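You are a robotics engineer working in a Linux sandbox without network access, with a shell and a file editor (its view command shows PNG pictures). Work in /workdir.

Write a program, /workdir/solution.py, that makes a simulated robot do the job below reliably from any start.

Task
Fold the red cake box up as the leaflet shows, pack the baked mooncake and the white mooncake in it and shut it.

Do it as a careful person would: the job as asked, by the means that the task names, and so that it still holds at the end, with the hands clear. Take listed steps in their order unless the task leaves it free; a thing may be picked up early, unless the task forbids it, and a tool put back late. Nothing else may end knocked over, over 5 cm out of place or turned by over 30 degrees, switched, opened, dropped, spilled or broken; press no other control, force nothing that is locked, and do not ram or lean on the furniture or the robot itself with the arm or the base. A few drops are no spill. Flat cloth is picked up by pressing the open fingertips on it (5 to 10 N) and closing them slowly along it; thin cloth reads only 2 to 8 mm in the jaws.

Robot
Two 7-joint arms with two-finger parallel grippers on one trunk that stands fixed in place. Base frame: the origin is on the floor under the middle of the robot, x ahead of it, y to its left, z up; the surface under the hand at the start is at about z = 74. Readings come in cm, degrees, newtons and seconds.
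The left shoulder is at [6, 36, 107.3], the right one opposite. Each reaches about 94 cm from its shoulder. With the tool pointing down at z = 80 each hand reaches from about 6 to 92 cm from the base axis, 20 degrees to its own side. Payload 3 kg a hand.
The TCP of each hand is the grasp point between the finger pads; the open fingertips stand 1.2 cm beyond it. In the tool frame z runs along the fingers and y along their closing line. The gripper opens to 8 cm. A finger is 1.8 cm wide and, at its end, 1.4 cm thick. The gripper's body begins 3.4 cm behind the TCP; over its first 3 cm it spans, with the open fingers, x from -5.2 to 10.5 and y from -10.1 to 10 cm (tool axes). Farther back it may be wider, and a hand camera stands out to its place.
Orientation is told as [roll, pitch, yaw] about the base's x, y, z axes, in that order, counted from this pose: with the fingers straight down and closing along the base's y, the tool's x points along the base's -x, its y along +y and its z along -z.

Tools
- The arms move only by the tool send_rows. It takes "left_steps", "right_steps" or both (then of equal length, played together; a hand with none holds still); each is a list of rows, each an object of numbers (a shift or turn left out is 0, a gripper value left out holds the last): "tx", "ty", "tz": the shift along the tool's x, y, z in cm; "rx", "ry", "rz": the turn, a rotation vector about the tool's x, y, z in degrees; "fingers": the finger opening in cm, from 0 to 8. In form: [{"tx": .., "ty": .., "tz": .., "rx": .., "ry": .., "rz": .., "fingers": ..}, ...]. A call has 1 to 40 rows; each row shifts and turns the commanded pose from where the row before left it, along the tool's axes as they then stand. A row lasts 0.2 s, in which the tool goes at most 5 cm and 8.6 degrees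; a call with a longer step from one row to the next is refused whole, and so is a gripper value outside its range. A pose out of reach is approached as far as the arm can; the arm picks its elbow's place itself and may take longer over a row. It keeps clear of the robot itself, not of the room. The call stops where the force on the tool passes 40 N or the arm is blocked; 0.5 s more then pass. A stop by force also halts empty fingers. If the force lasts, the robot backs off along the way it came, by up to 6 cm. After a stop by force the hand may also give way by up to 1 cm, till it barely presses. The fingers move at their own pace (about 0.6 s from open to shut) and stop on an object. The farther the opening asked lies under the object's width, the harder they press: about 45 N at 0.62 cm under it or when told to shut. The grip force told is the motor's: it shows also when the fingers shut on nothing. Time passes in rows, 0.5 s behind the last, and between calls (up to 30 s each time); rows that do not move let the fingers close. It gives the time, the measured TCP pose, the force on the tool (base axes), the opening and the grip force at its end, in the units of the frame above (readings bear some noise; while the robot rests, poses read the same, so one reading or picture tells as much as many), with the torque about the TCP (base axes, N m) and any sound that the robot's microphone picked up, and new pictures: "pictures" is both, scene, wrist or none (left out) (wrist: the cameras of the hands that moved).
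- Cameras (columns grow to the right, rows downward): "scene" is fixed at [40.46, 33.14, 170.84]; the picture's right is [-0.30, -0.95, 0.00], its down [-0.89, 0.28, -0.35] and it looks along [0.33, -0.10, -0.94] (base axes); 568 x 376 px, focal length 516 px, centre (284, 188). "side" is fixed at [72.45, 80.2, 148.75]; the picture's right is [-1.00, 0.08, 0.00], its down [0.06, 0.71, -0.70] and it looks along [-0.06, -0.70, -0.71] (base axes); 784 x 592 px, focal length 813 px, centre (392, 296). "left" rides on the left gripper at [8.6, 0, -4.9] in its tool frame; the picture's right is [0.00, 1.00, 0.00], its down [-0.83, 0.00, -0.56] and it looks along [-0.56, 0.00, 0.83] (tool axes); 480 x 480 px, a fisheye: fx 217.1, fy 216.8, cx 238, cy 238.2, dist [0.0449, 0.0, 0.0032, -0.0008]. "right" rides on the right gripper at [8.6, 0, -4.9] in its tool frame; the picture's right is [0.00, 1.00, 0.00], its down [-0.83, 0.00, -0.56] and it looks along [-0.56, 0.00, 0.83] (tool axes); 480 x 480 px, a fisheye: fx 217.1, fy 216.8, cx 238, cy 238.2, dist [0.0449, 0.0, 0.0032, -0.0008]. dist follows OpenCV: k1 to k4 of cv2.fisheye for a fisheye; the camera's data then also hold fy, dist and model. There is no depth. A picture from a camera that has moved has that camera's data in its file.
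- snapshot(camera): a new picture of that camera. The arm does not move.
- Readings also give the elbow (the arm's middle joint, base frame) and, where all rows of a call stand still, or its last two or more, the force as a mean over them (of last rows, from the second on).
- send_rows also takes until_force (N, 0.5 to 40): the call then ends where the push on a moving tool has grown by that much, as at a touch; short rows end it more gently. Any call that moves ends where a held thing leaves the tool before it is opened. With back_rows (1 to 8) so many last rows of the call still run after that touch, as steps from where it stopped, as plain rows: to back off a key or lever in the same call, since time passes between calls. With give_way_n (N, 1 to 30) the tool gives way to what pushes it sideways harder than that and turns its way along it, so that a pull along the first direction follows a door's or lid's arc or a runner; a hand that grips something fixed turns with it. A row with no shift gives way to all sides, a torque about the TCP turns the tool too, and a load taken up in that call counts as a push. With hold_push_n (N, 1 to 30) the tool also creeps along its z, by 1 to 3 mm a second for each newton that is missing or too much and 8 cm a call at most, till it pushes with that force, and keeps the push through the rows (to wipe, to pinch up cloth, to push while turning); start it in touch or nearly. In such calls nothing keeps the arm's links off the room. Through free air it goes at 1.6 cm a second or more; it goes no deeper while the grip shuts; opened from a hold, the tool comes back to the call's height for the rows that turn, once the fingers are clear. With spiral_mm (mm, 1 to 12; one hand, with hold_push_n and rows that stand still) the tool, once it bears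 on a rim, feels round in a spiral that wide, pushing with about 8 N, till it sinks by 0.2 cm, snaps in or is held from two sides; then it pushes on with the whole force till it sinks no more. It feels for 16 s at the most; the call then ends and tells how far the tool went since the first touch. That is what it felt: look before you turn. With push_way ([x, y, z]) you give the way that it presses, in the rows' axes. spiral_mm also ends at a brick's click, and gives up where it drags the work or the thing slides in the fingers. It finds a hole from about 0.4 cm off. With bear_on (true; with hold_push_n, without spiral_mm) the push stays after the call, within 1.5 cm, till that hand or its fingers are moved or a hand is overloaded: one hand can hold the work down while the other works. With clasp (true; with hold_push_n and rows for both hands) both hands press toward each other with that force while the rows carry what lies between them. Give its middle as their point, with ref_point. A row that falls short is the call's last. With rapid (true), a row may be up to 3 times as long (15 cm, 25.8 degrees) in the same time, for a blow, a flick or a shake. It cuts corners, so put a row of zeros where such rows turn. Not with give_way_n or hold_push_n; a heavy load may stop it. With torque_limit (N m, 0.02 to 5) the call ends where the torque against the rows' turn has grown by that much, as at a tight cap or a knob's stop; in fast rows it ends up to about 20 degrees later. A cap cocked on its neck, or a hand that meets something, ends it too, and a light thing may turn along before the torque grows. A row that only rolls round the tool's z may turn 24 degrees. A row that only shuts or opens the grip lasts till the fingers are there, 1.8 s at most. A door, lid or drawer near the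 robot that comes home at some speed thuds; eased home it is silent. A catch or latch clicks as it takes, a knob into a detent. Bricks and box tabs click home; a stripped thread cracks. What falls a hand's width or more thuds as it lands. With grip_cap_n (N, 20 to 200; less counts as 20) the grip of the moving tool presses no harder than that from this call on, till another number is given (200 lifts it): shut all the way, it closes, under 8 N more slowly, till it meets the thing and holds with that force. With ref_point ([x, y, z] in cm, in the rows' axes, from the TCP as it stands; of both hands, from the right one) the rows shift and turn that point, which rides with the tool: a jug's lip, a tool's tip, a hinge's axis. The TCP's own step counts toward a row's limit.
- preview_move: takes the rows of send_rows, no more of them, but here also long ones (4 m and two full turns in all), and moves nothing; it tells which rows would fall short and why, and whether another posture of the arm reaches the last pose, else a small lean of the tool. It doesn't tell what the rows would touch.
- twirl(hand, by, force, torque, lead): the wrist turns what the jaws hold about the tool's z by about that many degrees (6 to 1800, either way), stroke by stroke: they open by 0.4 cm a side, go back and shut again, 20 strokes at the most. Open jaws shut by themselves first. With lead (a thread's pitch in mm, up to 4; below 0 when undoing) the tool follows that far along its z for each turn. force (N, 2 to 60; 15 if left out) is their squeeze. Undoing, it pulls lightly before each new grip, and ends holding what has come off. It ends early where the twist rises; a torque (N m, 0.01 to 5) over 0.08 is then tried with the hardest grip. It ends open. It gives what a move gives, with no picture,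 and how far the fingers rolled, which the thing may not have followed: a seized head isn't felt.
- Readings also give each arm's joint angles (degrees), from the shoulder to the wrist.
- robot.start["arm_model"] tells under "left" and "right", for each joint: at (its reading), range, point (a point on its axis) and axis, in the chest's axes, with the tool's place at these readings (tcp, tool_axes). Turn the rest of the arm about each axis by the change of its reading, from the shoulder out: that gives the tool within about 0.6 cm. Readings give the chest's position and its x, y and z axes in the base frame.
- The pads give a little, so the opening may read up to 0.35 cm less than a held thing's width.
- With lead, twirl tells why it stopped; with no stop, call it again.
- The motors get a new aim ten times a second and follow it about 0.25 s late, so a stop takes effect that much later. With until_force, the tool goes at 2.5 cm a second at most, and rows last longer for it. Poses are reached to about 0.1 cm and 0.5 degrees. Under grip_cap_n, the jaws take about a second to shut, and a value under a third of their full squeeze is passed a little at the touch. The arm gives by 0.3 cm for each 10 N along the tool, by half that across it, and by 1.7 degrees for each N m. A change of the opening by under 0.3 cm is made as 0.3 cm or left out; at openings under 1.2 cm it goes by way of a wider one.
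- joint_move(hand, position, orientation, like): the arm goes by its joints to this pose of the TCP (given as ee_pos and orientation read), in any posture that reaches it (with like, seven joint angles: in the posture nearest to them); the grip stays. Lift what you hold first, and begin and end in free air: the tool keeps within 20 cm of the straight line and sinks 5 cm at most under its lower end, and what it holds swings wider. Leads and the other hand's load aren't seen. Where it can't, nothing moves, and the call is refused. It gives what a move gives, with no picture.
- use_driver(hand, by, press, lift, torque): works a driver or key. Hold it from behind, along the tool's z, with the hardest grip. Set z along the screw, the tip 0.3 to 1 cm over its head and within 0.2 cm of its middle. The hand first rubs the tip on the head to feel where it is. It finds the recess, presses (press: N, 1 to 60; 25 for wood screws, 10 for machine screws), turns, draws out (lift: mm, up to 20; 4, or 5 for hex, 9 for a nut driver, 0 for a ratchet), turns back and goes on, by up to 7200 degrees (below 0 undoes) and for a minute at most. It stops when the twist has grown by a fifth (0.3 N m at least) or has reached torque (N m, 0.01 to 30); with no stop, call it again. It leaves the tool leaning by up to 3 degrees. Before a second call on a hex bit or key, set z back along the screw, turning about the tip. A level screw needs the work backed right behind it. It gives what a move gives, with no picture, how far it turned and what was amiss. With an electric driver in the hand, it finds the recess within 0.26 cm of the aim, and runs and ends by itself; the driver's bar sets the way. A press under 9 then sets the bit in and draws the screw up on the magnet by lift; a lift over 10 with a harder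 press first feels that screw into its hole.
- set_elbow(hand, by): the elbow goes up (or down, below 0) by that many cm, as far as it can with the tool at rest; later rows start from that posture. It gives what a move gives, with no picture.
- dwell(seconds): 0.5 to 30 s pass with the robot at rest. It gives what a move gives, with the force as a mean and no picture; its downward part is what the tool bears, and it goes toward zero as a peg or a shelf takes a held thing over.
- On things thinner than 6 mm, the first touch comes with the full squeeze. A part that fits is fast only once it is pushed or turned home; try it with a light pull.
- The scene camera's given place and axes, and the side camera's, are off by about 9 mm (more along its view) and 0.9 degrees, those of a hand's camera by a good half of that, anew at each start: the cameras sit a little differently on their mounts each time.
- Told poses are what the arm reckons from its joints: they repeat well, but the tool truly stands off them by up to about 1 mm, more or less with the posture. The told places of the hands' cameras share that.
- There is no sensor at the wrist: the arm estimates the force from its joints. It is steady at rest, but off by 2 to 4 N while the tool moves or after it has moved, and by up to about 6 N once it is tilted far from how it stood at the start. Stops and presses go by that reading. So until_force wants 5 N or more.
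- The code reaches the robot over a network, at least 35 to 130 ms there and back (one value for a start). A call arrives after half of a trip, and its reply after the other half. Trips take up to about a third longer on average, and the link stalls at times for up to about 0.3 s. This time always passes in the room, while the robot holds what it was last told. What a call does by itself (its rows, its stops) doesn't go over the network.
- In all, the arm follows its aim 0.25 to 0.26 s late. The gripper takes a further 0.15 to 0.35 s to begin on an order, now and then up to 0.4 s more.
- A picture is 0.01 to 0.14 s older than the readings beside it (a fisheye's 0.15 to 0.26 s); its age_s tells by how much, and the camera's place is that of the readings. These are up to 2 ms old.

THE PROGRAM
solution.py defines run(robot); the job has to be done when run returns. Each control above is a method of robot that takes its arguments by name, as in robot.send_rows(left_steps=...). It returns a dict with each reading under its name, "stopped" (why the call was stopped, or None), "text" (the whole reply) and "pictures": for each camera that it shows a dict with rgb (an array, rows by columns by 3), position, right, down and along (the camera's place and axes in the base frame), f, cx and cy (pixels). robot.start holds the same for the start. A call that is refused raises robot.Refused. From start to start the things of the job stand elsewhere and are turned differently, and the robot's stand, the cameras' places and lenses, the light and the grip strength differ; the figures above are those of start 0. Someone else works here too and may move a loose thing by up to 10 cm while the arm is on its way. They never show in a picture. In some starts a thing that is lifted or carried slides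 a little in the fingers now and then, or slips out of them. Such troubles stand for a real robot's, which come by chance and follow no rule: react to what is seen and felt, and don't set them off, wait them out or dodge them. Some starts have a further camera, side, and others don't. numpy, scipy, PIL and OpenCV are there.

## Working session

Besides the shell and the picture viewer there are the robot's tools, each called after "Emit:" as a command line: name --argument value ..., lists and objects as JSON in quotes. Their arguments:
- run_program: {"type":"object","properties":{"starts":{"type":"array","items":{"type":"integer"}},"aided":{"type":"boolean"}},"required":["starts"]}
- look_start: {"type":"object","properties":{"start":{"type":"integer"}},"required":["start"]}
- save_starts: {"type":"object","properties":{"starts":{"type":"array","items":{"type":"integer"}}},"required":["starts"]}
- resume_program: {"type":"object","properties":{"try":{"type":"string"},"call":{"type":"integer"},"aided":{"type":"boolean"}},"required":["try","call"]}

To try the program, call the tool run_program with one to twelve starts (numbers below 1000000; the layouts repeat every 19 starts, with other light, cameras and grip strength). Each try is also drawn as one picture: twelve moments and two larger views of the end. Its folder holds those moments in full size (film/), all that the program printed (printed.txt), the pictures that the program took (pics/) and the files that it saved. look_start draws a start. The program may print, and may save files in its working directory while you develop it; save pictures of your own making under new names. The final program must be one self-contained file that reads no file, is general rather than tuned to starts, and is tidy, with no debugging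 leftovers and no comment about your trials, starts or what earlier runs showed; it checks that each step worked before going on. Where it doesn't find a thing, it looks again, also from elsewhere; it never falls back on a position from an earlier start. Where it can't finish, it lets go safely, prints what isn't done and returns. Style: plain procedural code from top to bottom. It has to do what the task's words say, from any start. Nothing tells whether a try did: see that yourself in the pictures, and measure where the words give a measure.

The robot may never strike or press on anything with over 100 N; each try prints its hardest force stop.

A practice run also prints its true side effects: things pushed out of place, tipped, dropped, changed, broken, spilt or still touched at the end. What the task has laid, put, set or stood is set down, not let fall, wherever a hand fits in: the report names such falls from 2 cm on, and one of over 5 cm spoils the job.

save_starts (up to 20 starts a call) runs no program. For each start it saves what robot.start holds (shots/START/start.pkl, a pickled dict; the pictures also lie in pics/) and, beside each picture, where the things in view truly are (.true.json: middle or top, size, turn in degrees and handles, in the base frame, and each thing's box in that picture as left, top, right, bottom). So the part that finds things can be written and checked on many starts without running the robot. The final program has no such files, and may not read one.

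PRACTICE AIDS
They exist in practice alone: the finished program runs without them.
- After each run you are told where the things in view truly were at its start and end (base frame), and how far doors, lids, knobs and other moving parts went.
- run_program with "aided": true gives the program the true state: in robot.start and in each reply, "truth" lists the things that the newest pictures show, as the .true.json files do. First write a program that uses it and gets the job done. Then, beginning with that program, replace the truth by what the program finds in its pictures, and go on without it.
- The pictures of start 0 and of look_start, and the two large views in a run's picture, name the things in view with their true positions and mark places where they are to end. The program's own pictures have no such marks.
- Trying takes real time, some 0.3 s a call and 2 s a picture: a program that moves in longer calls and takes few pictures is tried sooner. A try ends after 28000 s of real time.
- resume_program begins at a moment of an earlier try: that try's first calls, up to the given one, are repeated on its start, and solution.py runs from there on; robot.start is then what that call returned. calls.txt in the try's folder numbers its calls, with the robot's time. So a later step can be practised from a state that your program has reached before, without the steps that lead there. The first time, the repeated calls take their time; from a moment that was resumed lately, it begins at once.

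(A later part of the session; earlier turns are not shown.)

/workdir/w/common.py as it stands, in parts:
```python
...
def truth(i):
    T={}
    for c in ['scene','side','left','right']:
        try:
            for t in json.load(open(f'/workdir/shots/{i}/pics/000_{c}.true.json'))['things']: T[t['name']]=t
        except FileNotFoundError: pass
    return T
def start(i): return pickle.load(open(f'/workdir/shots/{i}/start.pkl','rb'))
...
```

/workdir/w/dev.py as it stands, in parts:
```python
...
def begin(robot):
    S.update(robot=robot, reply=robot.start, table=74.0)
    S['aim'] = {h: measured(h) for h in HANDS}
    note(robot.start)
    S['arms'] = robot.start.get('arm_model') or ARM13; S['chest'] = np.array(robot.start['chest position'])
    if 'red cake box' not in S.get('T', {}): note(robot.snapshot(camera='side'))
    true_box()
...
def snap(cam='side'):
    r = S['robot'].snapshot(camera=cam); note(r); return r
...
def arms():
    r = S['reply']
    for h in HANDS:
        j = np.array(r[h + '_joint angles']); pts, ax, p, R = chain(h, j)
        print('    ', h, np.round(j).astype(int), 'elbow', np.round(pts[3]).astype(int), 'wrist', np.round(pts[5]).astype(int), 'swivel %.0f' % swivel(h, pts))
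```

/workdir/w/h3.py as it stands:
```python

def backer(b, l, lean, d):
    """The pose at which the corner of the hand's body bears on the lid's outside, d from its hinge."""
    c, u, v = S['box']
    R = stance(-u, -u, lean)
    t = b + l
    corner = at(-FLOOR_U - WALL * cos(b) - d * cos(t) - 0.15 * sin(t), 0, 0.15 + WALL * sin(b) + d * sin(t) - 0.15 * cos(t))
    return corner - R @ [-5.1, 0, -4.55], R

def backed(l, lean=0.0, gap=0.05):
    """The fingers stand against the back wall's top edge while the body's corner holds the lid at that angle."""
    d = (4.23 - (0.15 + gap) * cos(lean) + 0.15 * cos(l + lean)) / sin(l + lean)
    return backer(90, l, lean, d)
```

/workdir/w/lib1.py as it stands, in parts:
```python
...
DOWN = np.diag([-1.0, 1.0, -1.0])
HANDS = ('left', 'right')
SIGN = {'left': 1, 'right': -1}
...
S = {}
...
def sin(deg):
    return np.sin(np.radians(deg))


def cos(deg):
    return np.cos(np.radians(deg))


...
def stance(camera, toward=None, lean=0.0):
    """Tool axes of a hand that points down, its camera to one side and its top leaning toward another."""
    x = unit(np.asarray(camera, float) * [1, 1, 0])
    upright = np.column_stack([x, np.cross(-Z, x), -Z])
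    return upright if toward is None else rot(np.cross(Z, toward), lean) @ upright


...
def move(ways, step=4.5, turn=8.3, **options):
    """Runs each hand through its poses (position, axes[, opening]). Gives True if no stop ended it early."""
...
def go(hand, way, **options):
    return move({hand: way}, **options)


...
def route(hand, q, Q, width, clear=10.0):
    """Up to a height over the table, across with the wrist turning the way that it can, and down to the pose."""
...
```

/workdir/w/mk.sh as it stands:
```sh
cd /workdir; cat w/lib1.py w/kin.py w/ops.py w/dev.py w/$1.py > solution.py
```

Emit:
resume_program --try "040_start13" --call 243 --aided true

```text
start 13: the program ran to its end; ended at 498 s after 28 calls; force stops 0; side effects: none; picture: runs/041_start13/film.png
truly, at the start (base frame, cm): red cake box middle [49.4, -31.2, 74.1], turned 94.0 degrees; baked mooncake middle [90.2, -31.5, 76.1], turned 7.0 degrees; red cake box inside top [49.2, -31.2, 74.3], turned 94.0 degrees; white mooncake middle [81.4, -29.5, 76.1], turned 7.0 degrees; red cake box back wall middle [40.3, -31.8, 74.1], turned to -0.0 degrees (shut 90.0, open 0.0); red cake box lid middle [31.8, -32.4, 74.1], turned to -0.0 degrees (shut 90.0, open 0.0); red cake box left lid wing middle [32.2, -42.4, 74.1], turned to 0.0 degrees (shut 90.0, open 0.0); red cake box left back ear middle [41.2, -42.8, 74.1], turned to 0.0 degrees (shut 90.0, open 0.0); red cake box lid flap middle [23.7, -33.0, 74.1], turned to 0.0 degrees (shut 90.0, open 0.0); red cake box right lid wing middle [30.8, -22.5, 74.1], turned to 0.0 degrees (shut 90.0, open 0.0); red cake box left side middle [50.2, -42.2, 74.1], turned to 0.0 degrees (shut 90.0, open 0.0); red cake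 box right back ear middle [39.6, -20.8, 74.1], turned to 0.0 degrees (shut 90.0, open 0.0); red cake box right side middle [48.6, -20.1, 74.1], turned to 0.0 degrees (shut 90.0, open 0.0); red cake box front wall middle [58.4, -30.5, 74.1], turned to -0.0 degrees (shut 90.0, open 0.0); red cake box left front ear middle [59.4, -41.5, 74.1], turned to -0.0 degrees (shut 90.0, open 0.0); red cake box wall top middle [61.2, -30.3, 74.1], turned to -0.0 degrees (shut 90.0, open 0.0)
truly, at the end (base frame, cm): red cake box middle [49.1, -19.2, 74.1], turned 0.0 degrees; red cake box inside top [49.1, -19.1, 74.3], turned 0.0 degrees; red cake box wall top middle [49.0, -25.6, 79.0], turned to 81.2 degrees (shut 90.0, open 0.0); red cake box lid flap middle [49.0, -24.8, 76.8], turned to 86.4 degrees (shut 90.0, open 0.0); red cake box inner wall middle [49.0, -25.2, 76.7], turned to 97.9 degrees (shut 90.0, open 0.0); red cake box front wall middle [49.0, -25.9, 76.6], turned to 89.5 degrees (shut 90.0, open 0.0); red cake box lid middle [49.1, -18.5, 78.9], turned to 93.3 degrees (shut 90.0, open 0.0); red cake box back wall middle [49.1, -12.5, 76.6], turned to 87.5 degrees (shut 90.0, open 0.0); red cake box right lid wing middle [57.2, -18.8, 77.1], turned to 91.3 degrees (shut 90.0, open 0.0); red cake box right side middle [57.7, -19.3, 76.6], turned to 89.7 degrees (shut 90.0, open 0.0); red cake box left side middle [40.4, -19.2, 76.6], turned to 89.3 degrees (shut 90.0, open 0.0); red cake box right back ear middle [55.0, -12.9, 76.6], turned to 89.4 degrees (shut 90.0, open 0.0); cake box leaflet middle [56.8, -61.5, 87.3], turned -162.0 degrees; cake board middle [85.8, -30.5, 74.4], turned 77.0 degrees
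truly, parts that move: red cake box back wall turns from 90 (shut) to 0 (open) degrees: -0 at the start, -0 to 90.5 on the way, 87.5 at the end; red cake box lid turns from 90 (shut) to 0 (open) degrees: -0 at the start, -0 to 93.3 on the way, 93.3 at the end; red cake box left lid wing turns from 90 (shut) to 0 (open) degrees: 0 at the start, 0 to 98.3 on the way, 98 at the end; red cake box left back ear turns from 90 (shut) to 0 (open) degrees: 0 at the start, 0 to 90.3 on the way, 89.6 at the end; red cake box lid flap turns from 90 (shut) to 0 (open) degrees: 0 at the start, 0 to 105.5 on the way, 86.4 at the end; red cake box right lid wing turns from 90 (shut) to 0 (open) degrees: 0 at the start, 0 to 91.3 on the way, 91.3 at the end; red cake box left side turns from 90 (shut) to 0 (open) degrees: 0 at the start, 0 to 89.3 on the way, 89.3 at the end; red cake box right back ear turns from 90 (shut) to 0 (open) degrees: 0 at the start, 0 to 90.1 on the way, 89.4 at the end
 fw=90 iw=98 lbe=90 lfe=90 llw=98 ls=89 l=42 lf=47 rbe=90 rlw=91 rs=90 wt=81 
L t449 |l -7.69 0.00 3.86 F 0 -0 1 w6.1 g0 |r 8.32 0.05 4.25 F 2 -1 -0 w8.0 g0 |box 0.1 -0.0 0.1 y0 t0 l=51 
L t450 |l -7.93 0.08 3.04 F -0 1 1 w6.1 g0 |r 8.30 0.06 4.25 F 2 -0 -0 w8.0 g0 |box 0.1 -0.0 0.1 y0 t0 l=62 
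over flap t453 |l -7.84 0.00 3.05 F 0 0 2 w6.1 g0 |r 8.16 0.02 11.40 F 0 0 -2 w8.0 g0 |box 0.2 -0.0 0.1 y0 t0  
R 60 t455 |l -7.86 0.02 2.97 F -0 0 0 w6.1 g0 |r 7.83 0.02 9.54 F 0 -0 -0 w8.0 g0 |box 0.1 -0.0 0.1 y0 t0 l=65 lf=63 
R 80 t457 |l -7.89 0.02 2.98 F -2 1 -0 w6.1 g0 |r 7.38 0.01 9.17 F 4 -1 1 w8.0 g0 |box 0.1 -0.0 0.1 y0 t0 l=66 lf=68 
R 95 t458 |l -7.98 0.03 2.97 F -5 0 1 w6.1 g0 |r 6.80 0.03 9.10 F 3 0 2 w8.0 g0 |box 0.1 -0.0 0.1 y0 t0 bw=89 l=67 lf=85 
R 108 t459 |l -7.98 0.06 2.99 F -5 -1 1 w6.1 g0 |r 6.13 0.06 9.09 F 5 0 2 w8.0 g0 |box 0.1 -0.0 0.1 y0 t0 l=65 lf=103 
67 t461 |l -7.98 0.02 3.13 F -4 1 2 w6.1 g0 |r 6.28 0.03 8.30 F 2 -1 1 w8.0 g0 |box 0.1 -0.0 0.1 y0 t0 bw=90 l=66 lf=106 
71 t462 |l -7.98 0.07 2.89 F -3 -1 3 w6.1 g0 |r 6.48 0.01 7.49 F 1 -0 0 w8.0 g0 |box 0.1 -0.0 0.1 y0 t0 l=68 
75 t463 |l -8.02 0.09 2.45 F -4 0 5 w6.1 g0 |r 6.68 0.01 6.65 F 2 -0 1 w8.0 g0 |box 0.1 -0.0 0.1 y0 t0 l=73 lf=104 
78 t464 |l -8.02 0.09 2.45 F -4 0 5 w6.1 g0 |r 6.68 0.01 6.65 F 2 -0 1 w8.0 g0 |box 0.1 -0.0 0.1 y0 t0  
off t466 |l -8.00 0.08 2.44 F -2 1 5 w6.1 g0 |r 9.15 -0.00 7.16 F -1 -1 -1 w8.0 g0 |box 0.1 -0.0 0.1 y0 t0 lf=98 
press t469 |l -8.03 -0.03 2.20 F -1 -1 -1 w6.1 g0 |r 4.99 -0.05 7.60 F -0 0 0 w8.0 g0 |box 0.3 -0.0 0.1 y0 t0 bw=88 l=87 lf=91 
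press t470 |l -8.03 0.00 2.20 F 1 -0 -2 w6.1 g0 |r 5.05 0.03 6.85 F -0 -1 0 w8.0 g0 |box 0.4 -0.0 0.1 y0 t0 bw=87 lbe=90 l=91 lf=88 
press t471 |l -8.03 0.00 2.19 F 1 -0 -2 w6.1 g0 |r 5.10 0.05 6.47 F -1 -1 0 w8.0 g0 |box 0.4 -0.0 0.1 y0 t0 l=93 lf=86 
up t472 |l -8.04 0.01 2.19 F 0 -1 -2 w6.1 g0 |r 5.01 -0.02 7.06 F 0 0 0 w8.0 g0 |box 0.4 -0.0 0.1 y0 t0  
R off t474 |l -8.04 0.01 2.19 F 1 -1 -2 w6.1 g0 |r 8.06 -0.02 13.07 F -0 -0 -2 w8.0 g0 |box 0.4 -0.0 0.1 y0 t0  
L up t476 |l -8.09 0.03 5.22 F 2 -1 0 w6.1 g0 |r 8.06 -0.01 13.07 F -1 0 -1 w8.0 g0 |box 0.4 -0.0 0.1 y0 t0  
L off t477 |l -16.09 0.05 13.17 F 0 -0 -1 w6.1 g0 |r 8.07 0.01 13.07 F -0 0 0 w8.0 g0 |box 0.4 -0.0 0.1 y0 t0  
dwell t488 |l -16.11 0.05 13.19 F 1 -0 -1 w6.1 g0 |r 8.07 -0.01 13.07 F 0 -0 0 w8.0 g0 |box 0.4 -0.0 0.1 y0 t0  
dwell t498 |l -16.11 0.05 13.19 F 1 -0 -1 w6.1 g0 |r 8.07 -0.01 13.07 F 0 -0 0 w8.0 g0 |box 0.4 -0.0 0.1 y0 t0
```

```bash
cd /workdir; cat runs/041_start13/printed.txt | cut -c1-200 | head -10
```

```text
L t448 |l -7.73 0.01 5.20 F -1 -1 1 w6.1 g0 |r 8.32 0.04 4.26 F 2 -1 -0 w8.0 g0 |box 0.1 -0.0 0.1 y0 t0 bw=90 fw=90 iw=98 lbe=90 lfe=90 llw=98 ls=89 l=42 lf=47 rbe=90 rlw=91 rs=90 wt=81 
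L t449 |l -7.69 0.00 3.86 F 0 -0 1 w6.1 g0 |r 8.32 0.05 4.25 F 2 -1 -0 w8.0 g0 |box 0.1 -0.0 0.1 y0 t0 l=51 
L t450 |l -7.93 0.08 3.04 F -0 1 1 w6.1 g0 |r 8.30 0.06 4.25 F 2 -0 -0 w8.0 g0 |box 0.1 -0.0 0.1 y0 t0 l=62 
over flap t453 |l -7.84 0.00 3.05 F 0 0 2 w6.1 g0 |r 8.16 0.02 11.40 F 0 0 -2 w8.0 g0 |box 0.2 -0.0 0.1 y0 t0  
R 60 t455 |l -7.86 0.02 2.97 F -0 0 0 w6.1 g0 |r 7.83 0.02 9.54 F 0 -0 -0 w8.0 g0 |box 0.1 -0.0 0.1 y0 t0 l=65 lf=63 
R 80 t457 |l -7.89 0.02 2.98 F -2 1 -0 w6.1 g0 |r 7.38 0.01 9.17 F 4 -1 1 w8.0 g0 |box 0.1 -0.0 0.1 y0 t0 l=66 lf=68 
R 95 t458 |l -7.98 0.03 2.97 F -5 0 1 w6.1 g0 |r 6.80 0.03 9.10 F 3 0 2 w8.0 g0 |box 0.1 -0.0 0.1 y0 t0 bw=89 l=67 lf=85 
R 108 t459 |l -7.98 0.06 2.99 F -5 -1 1 w6.1 g0 |r 6.13 0.06 9.09 F 5 0 2 w8.0 g0 |box 0.1 -0.0 0.1 y0 t0 l=65 lf=103 
67 t461 |l -7.98 0.02 3.13 F -4 1 2 w6.1 g0 |r 6.28 0.03 8.30 F 2 -1 1 w8.0 g0 |box 0.1 -0.0 0.1 y0 t0 bw=90 l=66 lf=106 
71 t462 |l -7.98 0.07 2.89 F -3 -1 3 w6.1 g0 |r 6.48 0.01 7.49 F 1 -0 0 w8.0 g0 |box 0.1 -0.0 0.1 y0 t0 l=68 
```

```bash
cd /workdir
cat w/common.py; python - <<'E'
import sys; sys.path.insert(0,'w')
from common import *
import numpy as np
np.set_printoptions(precision=1,suppress=True)
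for i in range(19):
    s=start(i); T=truth(i)
    T={t['name']:t for t in T} if isinstance(T,list) else T
    g=lambda n:(np.array(T[n]['centre'][:2]),T[n]['yaw']) if n in T else None
    b=g('red cake box')
    print(i,'box',b[0],'u %.0f'%((b[1]-90+180)%360-180),'baked',g('baked mooncake') and g('baked mooncake')[0],'white',g('white mooncake') and g('white mooncake')[0],'leaf',g('cake box leaflet'),'L',np.array(s['left_ee_pos']),'R',np.array(s['right_ee_pos']),list(s['pictures']))
E
cat shots/0/pics/000_right.json
```

```text
import json,pickle,numpy as np,cv2
def truth(i):
    T={}
    for c in ['scene','side','left','right']:
        try:
            for t in json.load(open(f'/workdir/shots/{i}/pics/000_{c}.true.json'))['things']: T[t['name']]=t
        except FileNotFoundError: pass
    return T
def start(i): return pickle.load(open(f'/workdir/shots/{i}/start.pkl','rb'))
def project(p,X):
    X=np.asarray(X,float)-np.asarray(p['position'])
    x,y,z=X@np.asarray(p['right']),X@np.asarray(p['down']),X@np.asarray(p['along'])
    if p.get('model')=='fisheye':
        r=np.hypot(x,y)+1e-9; th=np.arctan2(r,z); k=p['dist']
        d=th*(1+k[0]*th**2+k[1]*th**4+k[2]*th**6+k[3]*th**8)
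        return np.stack([p['cx']+p['f']*d*x/r,p['cy']+p['fy']*d*y/r],-1)
    return np.stack([p['cx']+p['f']*x/z,p['cy']+p.get('fy',p['f'])*y/z],-1)
0 box [63.1 10.4] u 52 baked [89.4 37.1] white [80.7 34.6] leaf None L [ 48.7  45.1 100.5] R [48.3 -4.7 98.2] ['scene', 'right', 'left', 'side']
1 box [54.7 -5.1] u -38 baked [ 89.3 -16.1] white [ 82.5 -10.1] leaf (array([ 70.7, -37.2]), 175.0) L [ 60.   20.2 105.1] R [ 46.7 -31.8 101.4] ['scene', 'right', 'left', 'side']
2 box [63.2 -2.5] u -28 baked [88.7  8.4] white [87.9 -0.5] leaf (array([ 55.3, -30.1]), 179.0) L [ 56.   25.4 100.2] R [ 52.7 -27.1 104.2] ['scene', 'right', 'left', 'side']
3 box [59.9 14.1] u 27 baked [85.  38.8] white [85.5 29.8] leaf (array([84.4, -1.9]), -137.0) L [ 40.1  32.6 107.3] R [48.3 -4.  97.2] ['scene', 'right', 'left', 'side']
4 box [ 59.8 -20.6] u -19 baked [ 86.9 -19. ] white [ 85.2 -27.8] leaf (array([ 57.9, -48.3]), -174.0) L [ 40.9   3.6 107. ] R [ 55.2 -39.6  98.9] ['scene', 'right', 'left', 'side']
5 box [53.9 -1.3] u -21 baked [ 89.2 -12.7] white [89.2 -3.7] leaf (array([ 65.9, -42. ]), 178.0) L [ 53.6  16.  100.2] R [ 58.8 -22.8 107.5] ['scene', 'right', 'left', 'side']
6 box [ 49.7 -12.6] u -168 baked [ 88.5 -14. ] white [88.9 -5. ] leaf (array([ 63.2, -40.8]), 168.0) L [ 56.7  13.  104.2] R [ 46.3 -30.4 101.4] ['scene', 'right', 'left', 'side']
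7 box [52.7  6.2] u -10 baked [88.5 -6.2] white [82.8  0.8] leaf (array([ 57.8, -31.5]), -177.0) L [ 44.5  25.7 101.2] R [ 59.1 -21.5 100.9] ['scene', 'right', 'left', 'side']
8 box [54.8 -1.6] u 28 baked [89.1  4.6] white [85.3 -3.6] leaf (array([ 57.5, -33.3]), -166.0) L [ 53.5  27.6 105.2] R [ 60.9 -27.1 100.9] ['scene', 'right', 'left', 'side']
9 box [60.4  0. ] u 15 baked [86.7 -4.7] white [ 82.3 -12.6] leaf (array([ 61.2, -39.7]), -174.0) L [ 58.7  22.9 105.3] R [ 55.8 -28.5 101.2] ['scene', 'right', 'left', 'side']
10 box [56.8 13.7] u 17 baked [76.7 36.6] white [78.8 45.3] leaf (array([77. , -7.7]), -134.0) L [43.1 51.6 97.9] R [ 48.4   3.6 105.9] ['scene', 'right', 'left', 'side']
11 box [55.9 -6.9] u 17 baked [82.2  5.3] white [84.1 -3.5] leaf (array([ 67.4, -36.9]), -167.0) L [ 52.5  19.3 105.1] R [ 48.2 -22.5 105.5] ['scene', 'right', 'left', 'side']
12 box [54.3  3.5] u -150 baked [80.3 39.6] white [82.4 30.8] leaf (array([81.8, -6.6]), -137.0) L [ 53.4  41.5 105. ] R [ 67.3 -11.  108. ] ['scene', 'right', 'left', 'side']
13 box [ 49.4 -31.2] u 4 baked [ 90.2 -31.5] white [ 81.4 -29.5] leaf None L [ 40.8  -5.1 105.2] R [ 37.  -35.7 102. ] ['scene', 'right', 'left', 'side']
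14 box [ 57.8 -19.3] u 3 baked [ 88.3 -30. ] white [ 91.4 -21.6] leaf (array([ 60.3, -53.8]), 169.0) L [ 48.2   5.7 102.6] R [ 50.5 -47.3 100.2] ['scene', 'right', 'left', 'side']
15 box [ 57.4 -13.9] u 167 baked [ 92.6 -15.5] white [ 90.1 -24.1] leaf (array([ 68.4, -42.2]), 179.0) L [ 54.7   8.8 100. ] R [ 44.3 -36.1 106.3] ['scene', 'right', 'left', 'side']
16 box [48.   9.9] u -152 baked [85.1 31.7] white [85.2 40.7] leaf (array([80.9, -1.6]), -136.0) L [46.5 35.3 99.4] R [ 52.   -8.4 101.1] ['scene', 'right', 'left', 'side']
17 box [60.  -2.8] u -12 baked [ 86.9 -24.6] white [ 89.  -15.8] leaf (array([ 52.7, -37.5]), 174.0) L [ 40.6   6.3 105.8] R [ 40.4 -26.8  97.3] ['scene', 'right', 'left', 'side']
18 box [60.1 -0.4] u -23 baked [88.7 -8.9] white [86.9 -0.1] leaf (array([ 60.1, -32.1]), -178.0) L [ 65.7  18.8 100.1] R [ 53.8 -25.9 101.2] ['scene', 'right', 'left', 'side']
{"position": [39.58, -4.68, 103.07], "right": [-0.0002, 1.0, 0.0005], "down": [0.8266, -0.0002, 0.5628], "along": [0.5628, 0.0005, -0.8266], "f": 217.1, "cx": 238.0, "cy": 238.2, "fy": 216.8, "dist": [0.0449, 0.0, 0.0032, -0.0008], "model": "fisheye", "age_s": 0.241}
```

```bash
cd /workdir; python - <<'E'
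import sys; sys.path.insert(0,'w')
from common import *
import numpy as np, cv2
ims=[]
for i in (0,2,7,13):
    s=start(i)
    ims.append(np.vstack([s['pictures'][c]['rgb'] for c in ('left','right')]))
cv2.imwrite('w/v.png',np.hstack(ims)[:,:,::-1])
print({k:v for k,v in s['pictures']['left'].items() if k!='rgb'})
print({k:v for k,v in s['pictures']['scene'].items() if k!='rgb'})
E
```

```text
{'position': array([ 32.14,  -5.09, 110.09]), 'right': array([-0.0032,  1.    , -0.0024]), 'down': array([0.8265, 0.004 , 0.5629]), 'along': array([ 5.629e-01, -1.000e-04, -8.265e-01]), 'f': 217.1, 'cx': 238.0, 'cy': 238.2, 'fy': 216.8, 'dist': array([ 0.0449,  0.    ,  0.0032, -0.0008]), 'model': 'fisheye', 'age_s': 0.182}
{'position': array([ 54.63,  -7.55, 172.69]), 'right': array([-0.9577, -0.2878,  0.    ]), 'down': array([-0.2799,  0.9315, -0.2322]), 'along': array([ 0.0668, -0.2224, -0.9727]), 'f': 516.5, 'cx': 284.0, 'cy': 188.0, 'age_s': 0.027}
```

View /workdir/w/v.png

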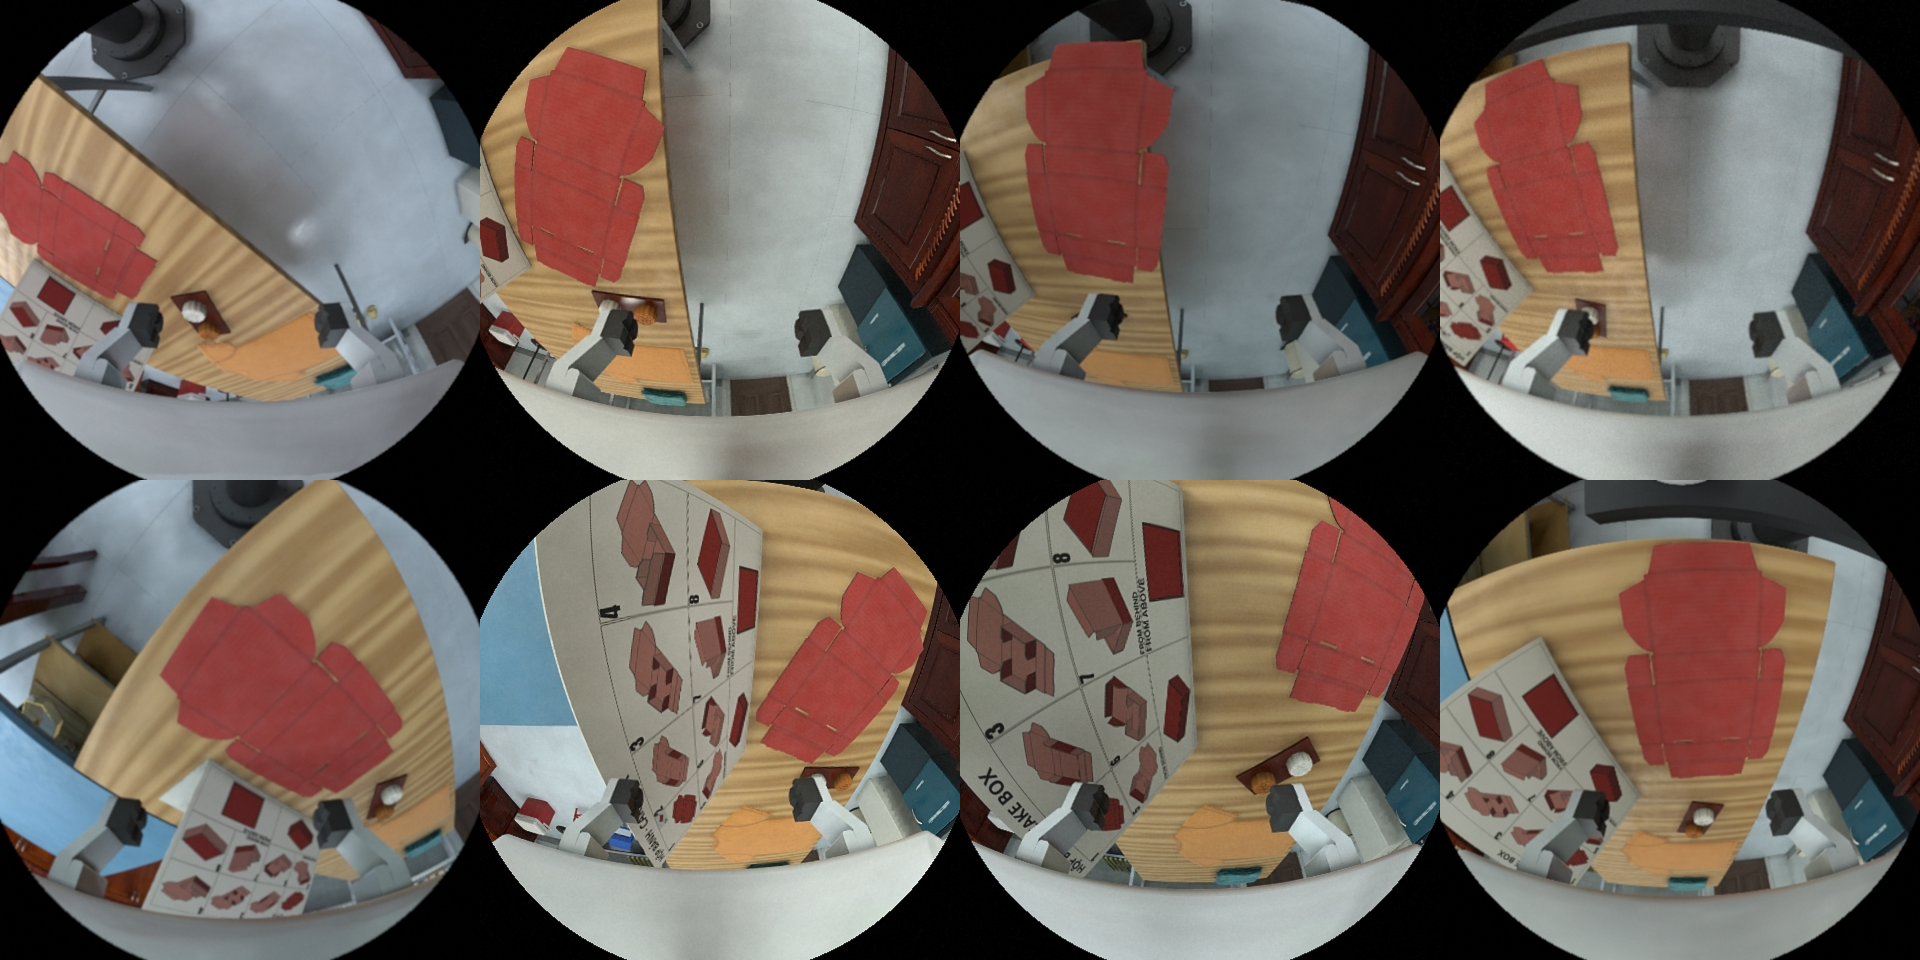

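```bash
cd /workdir; cat > w/g1.py <<'E'

def run(robot):
    begin(robot); c, u, v = S['box']
    mid = c - 5 * u
    mid[0] = min(mid[0], 56)
    move({h: [(np.array([*S['aim'][h][0][:2], 108]), S['aim'][h][1])] for h in HANDS})
    park = {h: np.array([42, mid[1] + SIGN[h] * 34, 110.]) for h in HANDS}
    move({h: [(park[h], DOWN)] for h in HANDS})
    for h in HANDS:
        for az in (180, 180 - 90 * SIGN[h], 180 - 180 * SIGN[h] + 20 * SIGN[h]):
            reach = mid[:2] - [6, 36 * SIGN[h]]
            a = az + np.degrees(np.arctan2(reach[1], reach[0]))
            d = np.array([cos(a), sin(a), 0])
            ok = go(h, route(h, mid + 4 * d + 30 * Z, stance(d), 8, 30))
            snap(h); print(h, az, ok, S['reply']['clock']); arms()
        go(h, route(h, park[h], DOWN, 8, 30))
    snap('scene')
E
sh w/mk.sh g1
```

```text
(no output)
```

Emit:
run_program --starts '[0,1,2,3,4,5,6,7,8,9]' --aided true

```text
start 0: the program ran to its end; ended at 32 s after 17 calls; force stops 0; side effects: none; picture: runs/042_start0/film.png
truly, at the start (base frame, cm): red cake box middle [63.1, 10.4, 74.1], turned 142.0 degrees; baked mooncake middle [89.4, 37.1, 76.1], turned 36.0 degrees; red cake box inside top [63.0, 10.3, 74.3], turned 142.0 degrees; white mooncake middle [80.7, 34.6, 76.1], turned 36.0 degrees; red cake box lid middle [52.3, -3.5, 74.1], turned to -0.0 degrees (shut 90.0, open 0.0); red cake box lid flap middle [47.3, -9.9, 74.1], turned to 0.0 degrees (shut 90.0, open 0.0); red cake box right lid wing middle [44.2, 2.4, 74.1], turned to 0.0 degrees (shut 90.0, open 0.0); red cake box back wall middle [57.6, 3.2, 74.1], turned to -0.0 degrees (shut 90.0, open 0.0); red cake box left lid wing middle [60.0, -9.9, 74.1], turned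 to 0.0 degrees (shut 90.0, open 0.0); red cake box right back ear middle [48.9, 10.1, 74.1], turned to 0.0 degrees (shut 90.0, open 0.0); red cake box left back ear middle [66.3, -3.5, 74.1], turned to 0.0 degrees (shut 90.0, open 0.0); red cake box right side middle [54.4, 17.2, 74.1], turned to 0.0 degrees (shut 90.0, open 0.0); red cake box left side middle [71.9, 3.6, 74.1], turned to 0.0 degrees (shut 90.0, open 0.0); red cake box right front ear middle [60.1, 24.5, 74.1], turned to -0.0 degrees (shut 90.0, open 0.0); red cake box front wall middle [68.7, 17.6, 74.1], turned to -0.0 degrees (shut 90.0, open 0.0); red cake box wall top middle [70.4, 19.7, 74.1], turned to -0.0 degrees (shut 90.0, open 0.0)
truly, at the end (base frame, cm): red cake box middle [63.1, 10.4, 74.1], turned 142.0 degrees; baked mooncake middle [89.4, 37.1, 76.1], turned 36.0 degrees; red cake box inside top [63.0, 10.3, 74.3], turned 142.0 degrees; white mooncake middle [80.7, 34.6, 76.1], turned 36.0 degrees; red cake box lid flap middle [47.3, -9.9, 74.1], turned to 0.0 degrees (shut 90.0, open 0.0); red cake box right front ear middle [60.1, 24.5, 74.1], turned to -0.0 degrees (shut 90.0, open 0.0); red cake box left lid wing middle [60.0, -9.9, 74.1], turned to 0.0 degrees (shut 90.0, open 0.0); red cake box lid middle [52.3, -3.5, 74.1], turned to -0.0 degrees (shut 90.0, open 0.0); red cake box right side middle [54.4, 17.2, 74.1], turned to 0.0 degrees (shut 90.0, open 0.0)
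truly, parts that move: red cake box lid turns from 90 (shut) to 0 (open) degrees: -0 at the start, -0 to -0 on the way, -0 at the end; red cake box lid flap turns from 90 (shut) to 0 (open) degrees: 0 at the start, 0 to 0 on the way, 0 at the end; red cake box right lid wing turns from 90 (shut) to 0 (open) degrees: 0 at the start, 0 to 0 on the way, 0 at the end; red cake box back wall turns from 90 (shut) to 0 (open) degrees: -0 at the start, -0 to -0 on the way, -0 at the end; red cake box left lid wing turns from 90 (shut) to 0 (open) degrees: 0 at the start, 0 to 0 on the way, 0 at the end; red cake box right back ear turns from 90 (shut) to 0 (open) degrees: 0 at the start, 0 to 0 on the way, 0 at the end; red cake box left back ear turns from 90 (shut) to 0 (open) degrees: 0 at the start, 0 to 0 on the way, 0 at the end; red cake box right side turns from 90 (shut) to 0 (open) degrees: 0 at the start, 0 to 0 on the way, 0 at the end
left 180 True 5.2
     left [  6   1  24 122   0  57   0] elbow [ 13  32 139] wrist [ 45  13 125] swivel 0
     right [ 22 -34  -7 146  -4  67  17] elbow [ -3 -41 138] wrist [ 34 -30 131] swivel 5
left 90 True 8.2
     left [  2   8  25 114  -4  59 -91] elbow [ 18  32 137] wrist [ 50  14 125] swivel 4
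     right [ 22 -34  -7 146  -4  67  17] elbow [ -3 -41 138] wrist [ 34 -30 131] swivel 5
left 20 True 10.9
     left [   0   16   32  105   -9   62 -155] elbow [ 21  32 136] wrist [ 53  11 125] swivel 9
     right [ 22 -34  -7 146  -4  67  17] elbow [ -3 -41 138] wrist [ 34 -30 131] swivel 5
right 180 True 19.4
     left [-33 -38  22 147  14  69 -20] elbow [ -3  26 137] wrist [ 34  37 131] swivel -18
     right [ 36  13   5 106  -1  61   1] elbow [ 18 -27 136] wrist [ 46  -2 125] swivel 1
right 270 True 23.3
     left [-33 -38  22 147  14  69 -20] elbow [ -3  26 137] wrist [ 34  37 131] swivel -18
     right [ 25  21  14  95  -6  64 -90] elbow [ 22 -26 134] wrist [ 52  -2 125] swivel 5
right 340 True 25.9
     left [-33 -38  22 147  14  69 -20] elbow [ -3  26 137] wrist [ 34  37 131] swivel -18
     right [  22   29   22   84  -12   69 -155] elbow [ 25 -25 131] wrist [ 54   2 125] swivel 11

start 1: the program ran to its end; ended at 32 s after 17 calls; force stops 0; side effects: none; picture: runs/042_start1/film.png
truly, at the start (base frame, cm): red cake box middle [54.7, -5.1, 74.1], turned 52.0 degrees; baked mooncake middle [89.3, -16.1, 76.1], turned -21.0 degrees; red cake box inside top [54.6, -5.0, 74.3], turned 52.0 degrees; white mooncake middle [82.5, -10.1, 76.1], turned -21.0 degrees; red cake box left front ear middle [55.3, -19.5, 74.1], turned to -0.0 degrees (shut 90.0, open 0.0); cake box leaflet middle [70.7, -37.2, 87.3], turned 175.0 degrees; red cake box left side middle [47.9, -13.8, 74.1], turned to -0.0 degrees (shut 90.0, open 0.0); red cake box right back ear middle [54.4, 9.2, 74.1], turned to 0.0 degrees (shut 90.0, open 0.0); red cake box right lid wing middle [46.7, 13.8, 74.1], turned to 0.0 degrees (shut 90.0, open 0.0);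 red cake box right side middle [61.5, 3.6, 74.1], turned to 0.0 degrees (shut 90.0, open 0.0); red cake box left back ear middle [40.8, -8.3, 74.1], turned to 0.0 degrees (shut 90.0, open 0.0); red cake box front wall middle [61.9, -10.7, 74.1], turned to -0.0 degrees (shut 90.0, open 0.0); red cake box wall top middle [64.1, -12.4, 74.1], turned to -0.0 degrees (shut 90.0, open 0.0); red cake box inner wall middle [66.2, -14.0, 74.1], turned to -0.0 degrees (shut 90.0, open 0.0); red cake box back wall middle [47.6, 0.5, 74.1], turned to -0.0 degrees (shut 90.0, open 0.0); red cake box right front ear middle [68.8, -2.0, 74.1], turned to -0.0 degrees (shut 90.0, open 0.0)
truly, at the end (base frame, cm): red cake box middle [54.7, -5.1, 74.1], turned 52.0 degrees; baked mooncake middle [89.3, -16.1, 76.1], turned -21.0 degrees; red cake box inside top [54.6, -5.0, 74.3], turned 52.0 degrees; white mooncake middle [82.5, -10.1, 76.1], turned -21.0 degrees; cake box leaflet middle [70.7, -37.2, 87.3], turned 175.0 degrees; red cake box right lid wing middle [46.7, 13.8, 74.1], turned to 0.0 degrees (shut 90.0, open 0.0); red cake box left front ear middle [55.3, -19.5, 74.1], turned to -0.0 degrees (shut 90.0, open 0.0); red cake box lid flap middle [34.4, 10.7, 74.1], turned to 0.0 degrees (shut 90.0, open 0.0); red cake box left side middle [47.9, -13.8, 74.1], turned to -0.0 degrees (shut 90.0, open 0.0); red cake box right back ear middle [54.4, 9.2, 74.1], turned to 0.0 degrees (shut 90.0, open 0.0); red cake box lid middle [40.8, 5.7, 74.1], turned to -0.0 degrees (shut 90.0, open 0.0)
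truly, parts that move: red cake box left front ear turns from 90 (shut) to 0 (open) degrees: -0 at the start, -0 to -0 on the way, -0 at the end; red cake box left side turns from 90 (shut) to 0 (open) degrees: -0 at the start, -0 to -0 on the way, -0 at the end; red cake box right back ear turns from 90 (shut) to 0 (open) degrees: 0 at the start, 0 to 0 on the way, 0 at the end; red cake box right lid wing turns from 90 (shut) to 0 (open) degrees: 0 at the start, 0 to 0 on the way, 0 at the end; red cake box right side turns from 90 (shut) to 0 (open) degrees: 0 at the start, 0 to 0 on the way, 0 at the end; red cake box left back ear turns from 90 (shut) to 0 (open) degrees: 0 at the start, 0 to 0 on the way, 0 at the end; red cake box front wall turns from 90 (shut) to 0 (open) degrees: -0 at the start, -0 to -0 on the way, -0 at the end; red cake box wall top turns from 90 (shut) to 0 (open) degrees: -0 at the start, -0 to -0 on the way, -0 at the end
left 180 True 5.6
     left [ 24   2  16 121  -1  57   1] elbow [ 13  30 139] wrist [ 41   6 125] swivel 1
     right [ -1 -35   1 148   0  67   0] elbow [ -5 -36 138] wrist [ 33 -36 131] swivel -0
left 90 True 9.4
     left [ 19   9  19 112  -3  59 -92] elbow [ 17  29 137] wrist [ 47   7 125] swivel 3
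     right [ -1 -35   1 148   0  67   0] elbow [ -5 -36 138] wrist [ 33 -36 131] swivel -0
left 20 True 12.2
     left [  16   16   26  103   -8   62 -156] elbow [ 21  28 135] wrist [ 48   3 125] swivel 7
     right [ -1 -35   1 148   0  67   0] elbow [ -5 -36 138] wrist [ 33 -36 131] swivel -0
right 180 True 20.1
     left [-12 -36  16 147  10  68  -3] elbow [ -6  31 137] wrist [ 33  31 131] swivel -13
     right [ 17  -2  20 126   1  56  -1] elbow [ 11 -31 139] wrist [ 40 -10 125] swivel -1
right 270 True 23.1
     left [-12 -36  16 147  10  68  -3] elbow [ -6  31 137] wrist [ 33  31 131] swivel -13
     right [ 15   4  18 118  -2  58 -93] elbow [ 15 -31 138] wrist [ 46 -10 125] swivel 1
right 340 True 26.0
     left [-12 -36  16 147  10  68  -3] elbow [ -6  31 137] wrist [ 33  31 131] swivel -13
     right [  13   12   24  109   -5   60 -158] elbow [ 19 -30 137] wrist [ 48  -6 125] swivel 5

start 2: the program ran to its end; ended at 29 s after 17 calls; force stops 0; side effects: none; picture: runs/042_start2/film.png
truly, at the start (base frame, cm): red cake box middle [63.2, -2.5, 74.1], turned 62.0 degrees; baked mooncake middle [88.7, 8.4, 76.1], turned 104.0 degrees; red cake box inside top [63.1, -2.4, 74.3], turned 62.0 degrees; white mooncake middle [87.9, -0.5, 76.1], turned 104.0 degrees; cake box leaflet middle [55.3, -30.1, 87.3], turned 179.0 degrees; red cake box right lid wing middle [52.0, 14.6, 74.1], turned to 0.0 degrees (shut 90.0, open 0.0); red cake box right back ear middle [60.3, 11.5, 74.1], turned to 0.0 degrees (shut 90.0, open 0.0); red cake box lid middle [47.6, 5.7, 74.1], turned to -0.0 degrees (shut 90.0, open 0.0); red cake box left side middle [58.1, -12.3, 74.1], turned to 0.0 degrees (shut 90.0, open 0.0); red cake box right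 side middle [68.3, 7.3, 74.1], turned to 0.0 degrees (shut 90.0, open 0.0); red cake box lid flap middle [40.4, 9.4, 74.1], turned to 0.0 degrees (shut 90.0, open 0.0); red cake box left front ear middle [66.3, -16.6, 74.1], turned to -0.0 degrees (shut 90.0, open 0.0); red cake box back wall middle [55.2, 1.7, 74.1], turned to -0.0 degrees (shut 90.0, open 0.0); red cake box left back ear middle [50.1, -8.1, 74.1], turned to 0.0 degrees (shut 90.0, open 0.0); red cake box left lid wing middle [42.7, -3.1, 74.1], turned to 0.0 degrees (shut 90.0, open 0.0); red cake box right front ear middle [76.5, 3.0, 74.1], turned to -0.0 degrees (shut 90.0, open 0.0)
truly, at the end (base frame, cm): red cake box middle [63.2, -2.5, 74.1], turned 62.0 degrees; baked mooncake middle [88.7, 8.4, 76.1], turned 104.0 degrees; red cake box inside top [63.1, -2.4, 74.3], turned 62.0 degrees; white mooncake middle [87.9, -0.5, 76.1], turned 104.0 degrees; cake box leaflet middle [55.3, -30.1, 87.3], turned 179.0 degrees; red cake box right lid wing middle [52.0, 14.6, 74.1], turned to 0.0 degrees (shut 90.0, open 0.0); red cake box lid flap middle [40.4, 9.4, 74.1], turned to 0.0 degrees (shut 90.0, open 0.0); red cake box left side middle [58.1, -12.3, 74.1], turned to 0.0 degrees (shut 90.0, open 0.0); red cake box left back ear middle [50.1, -8.1, 74.1], turned to 0.0 degrees (shut 90.0, open 0.0)
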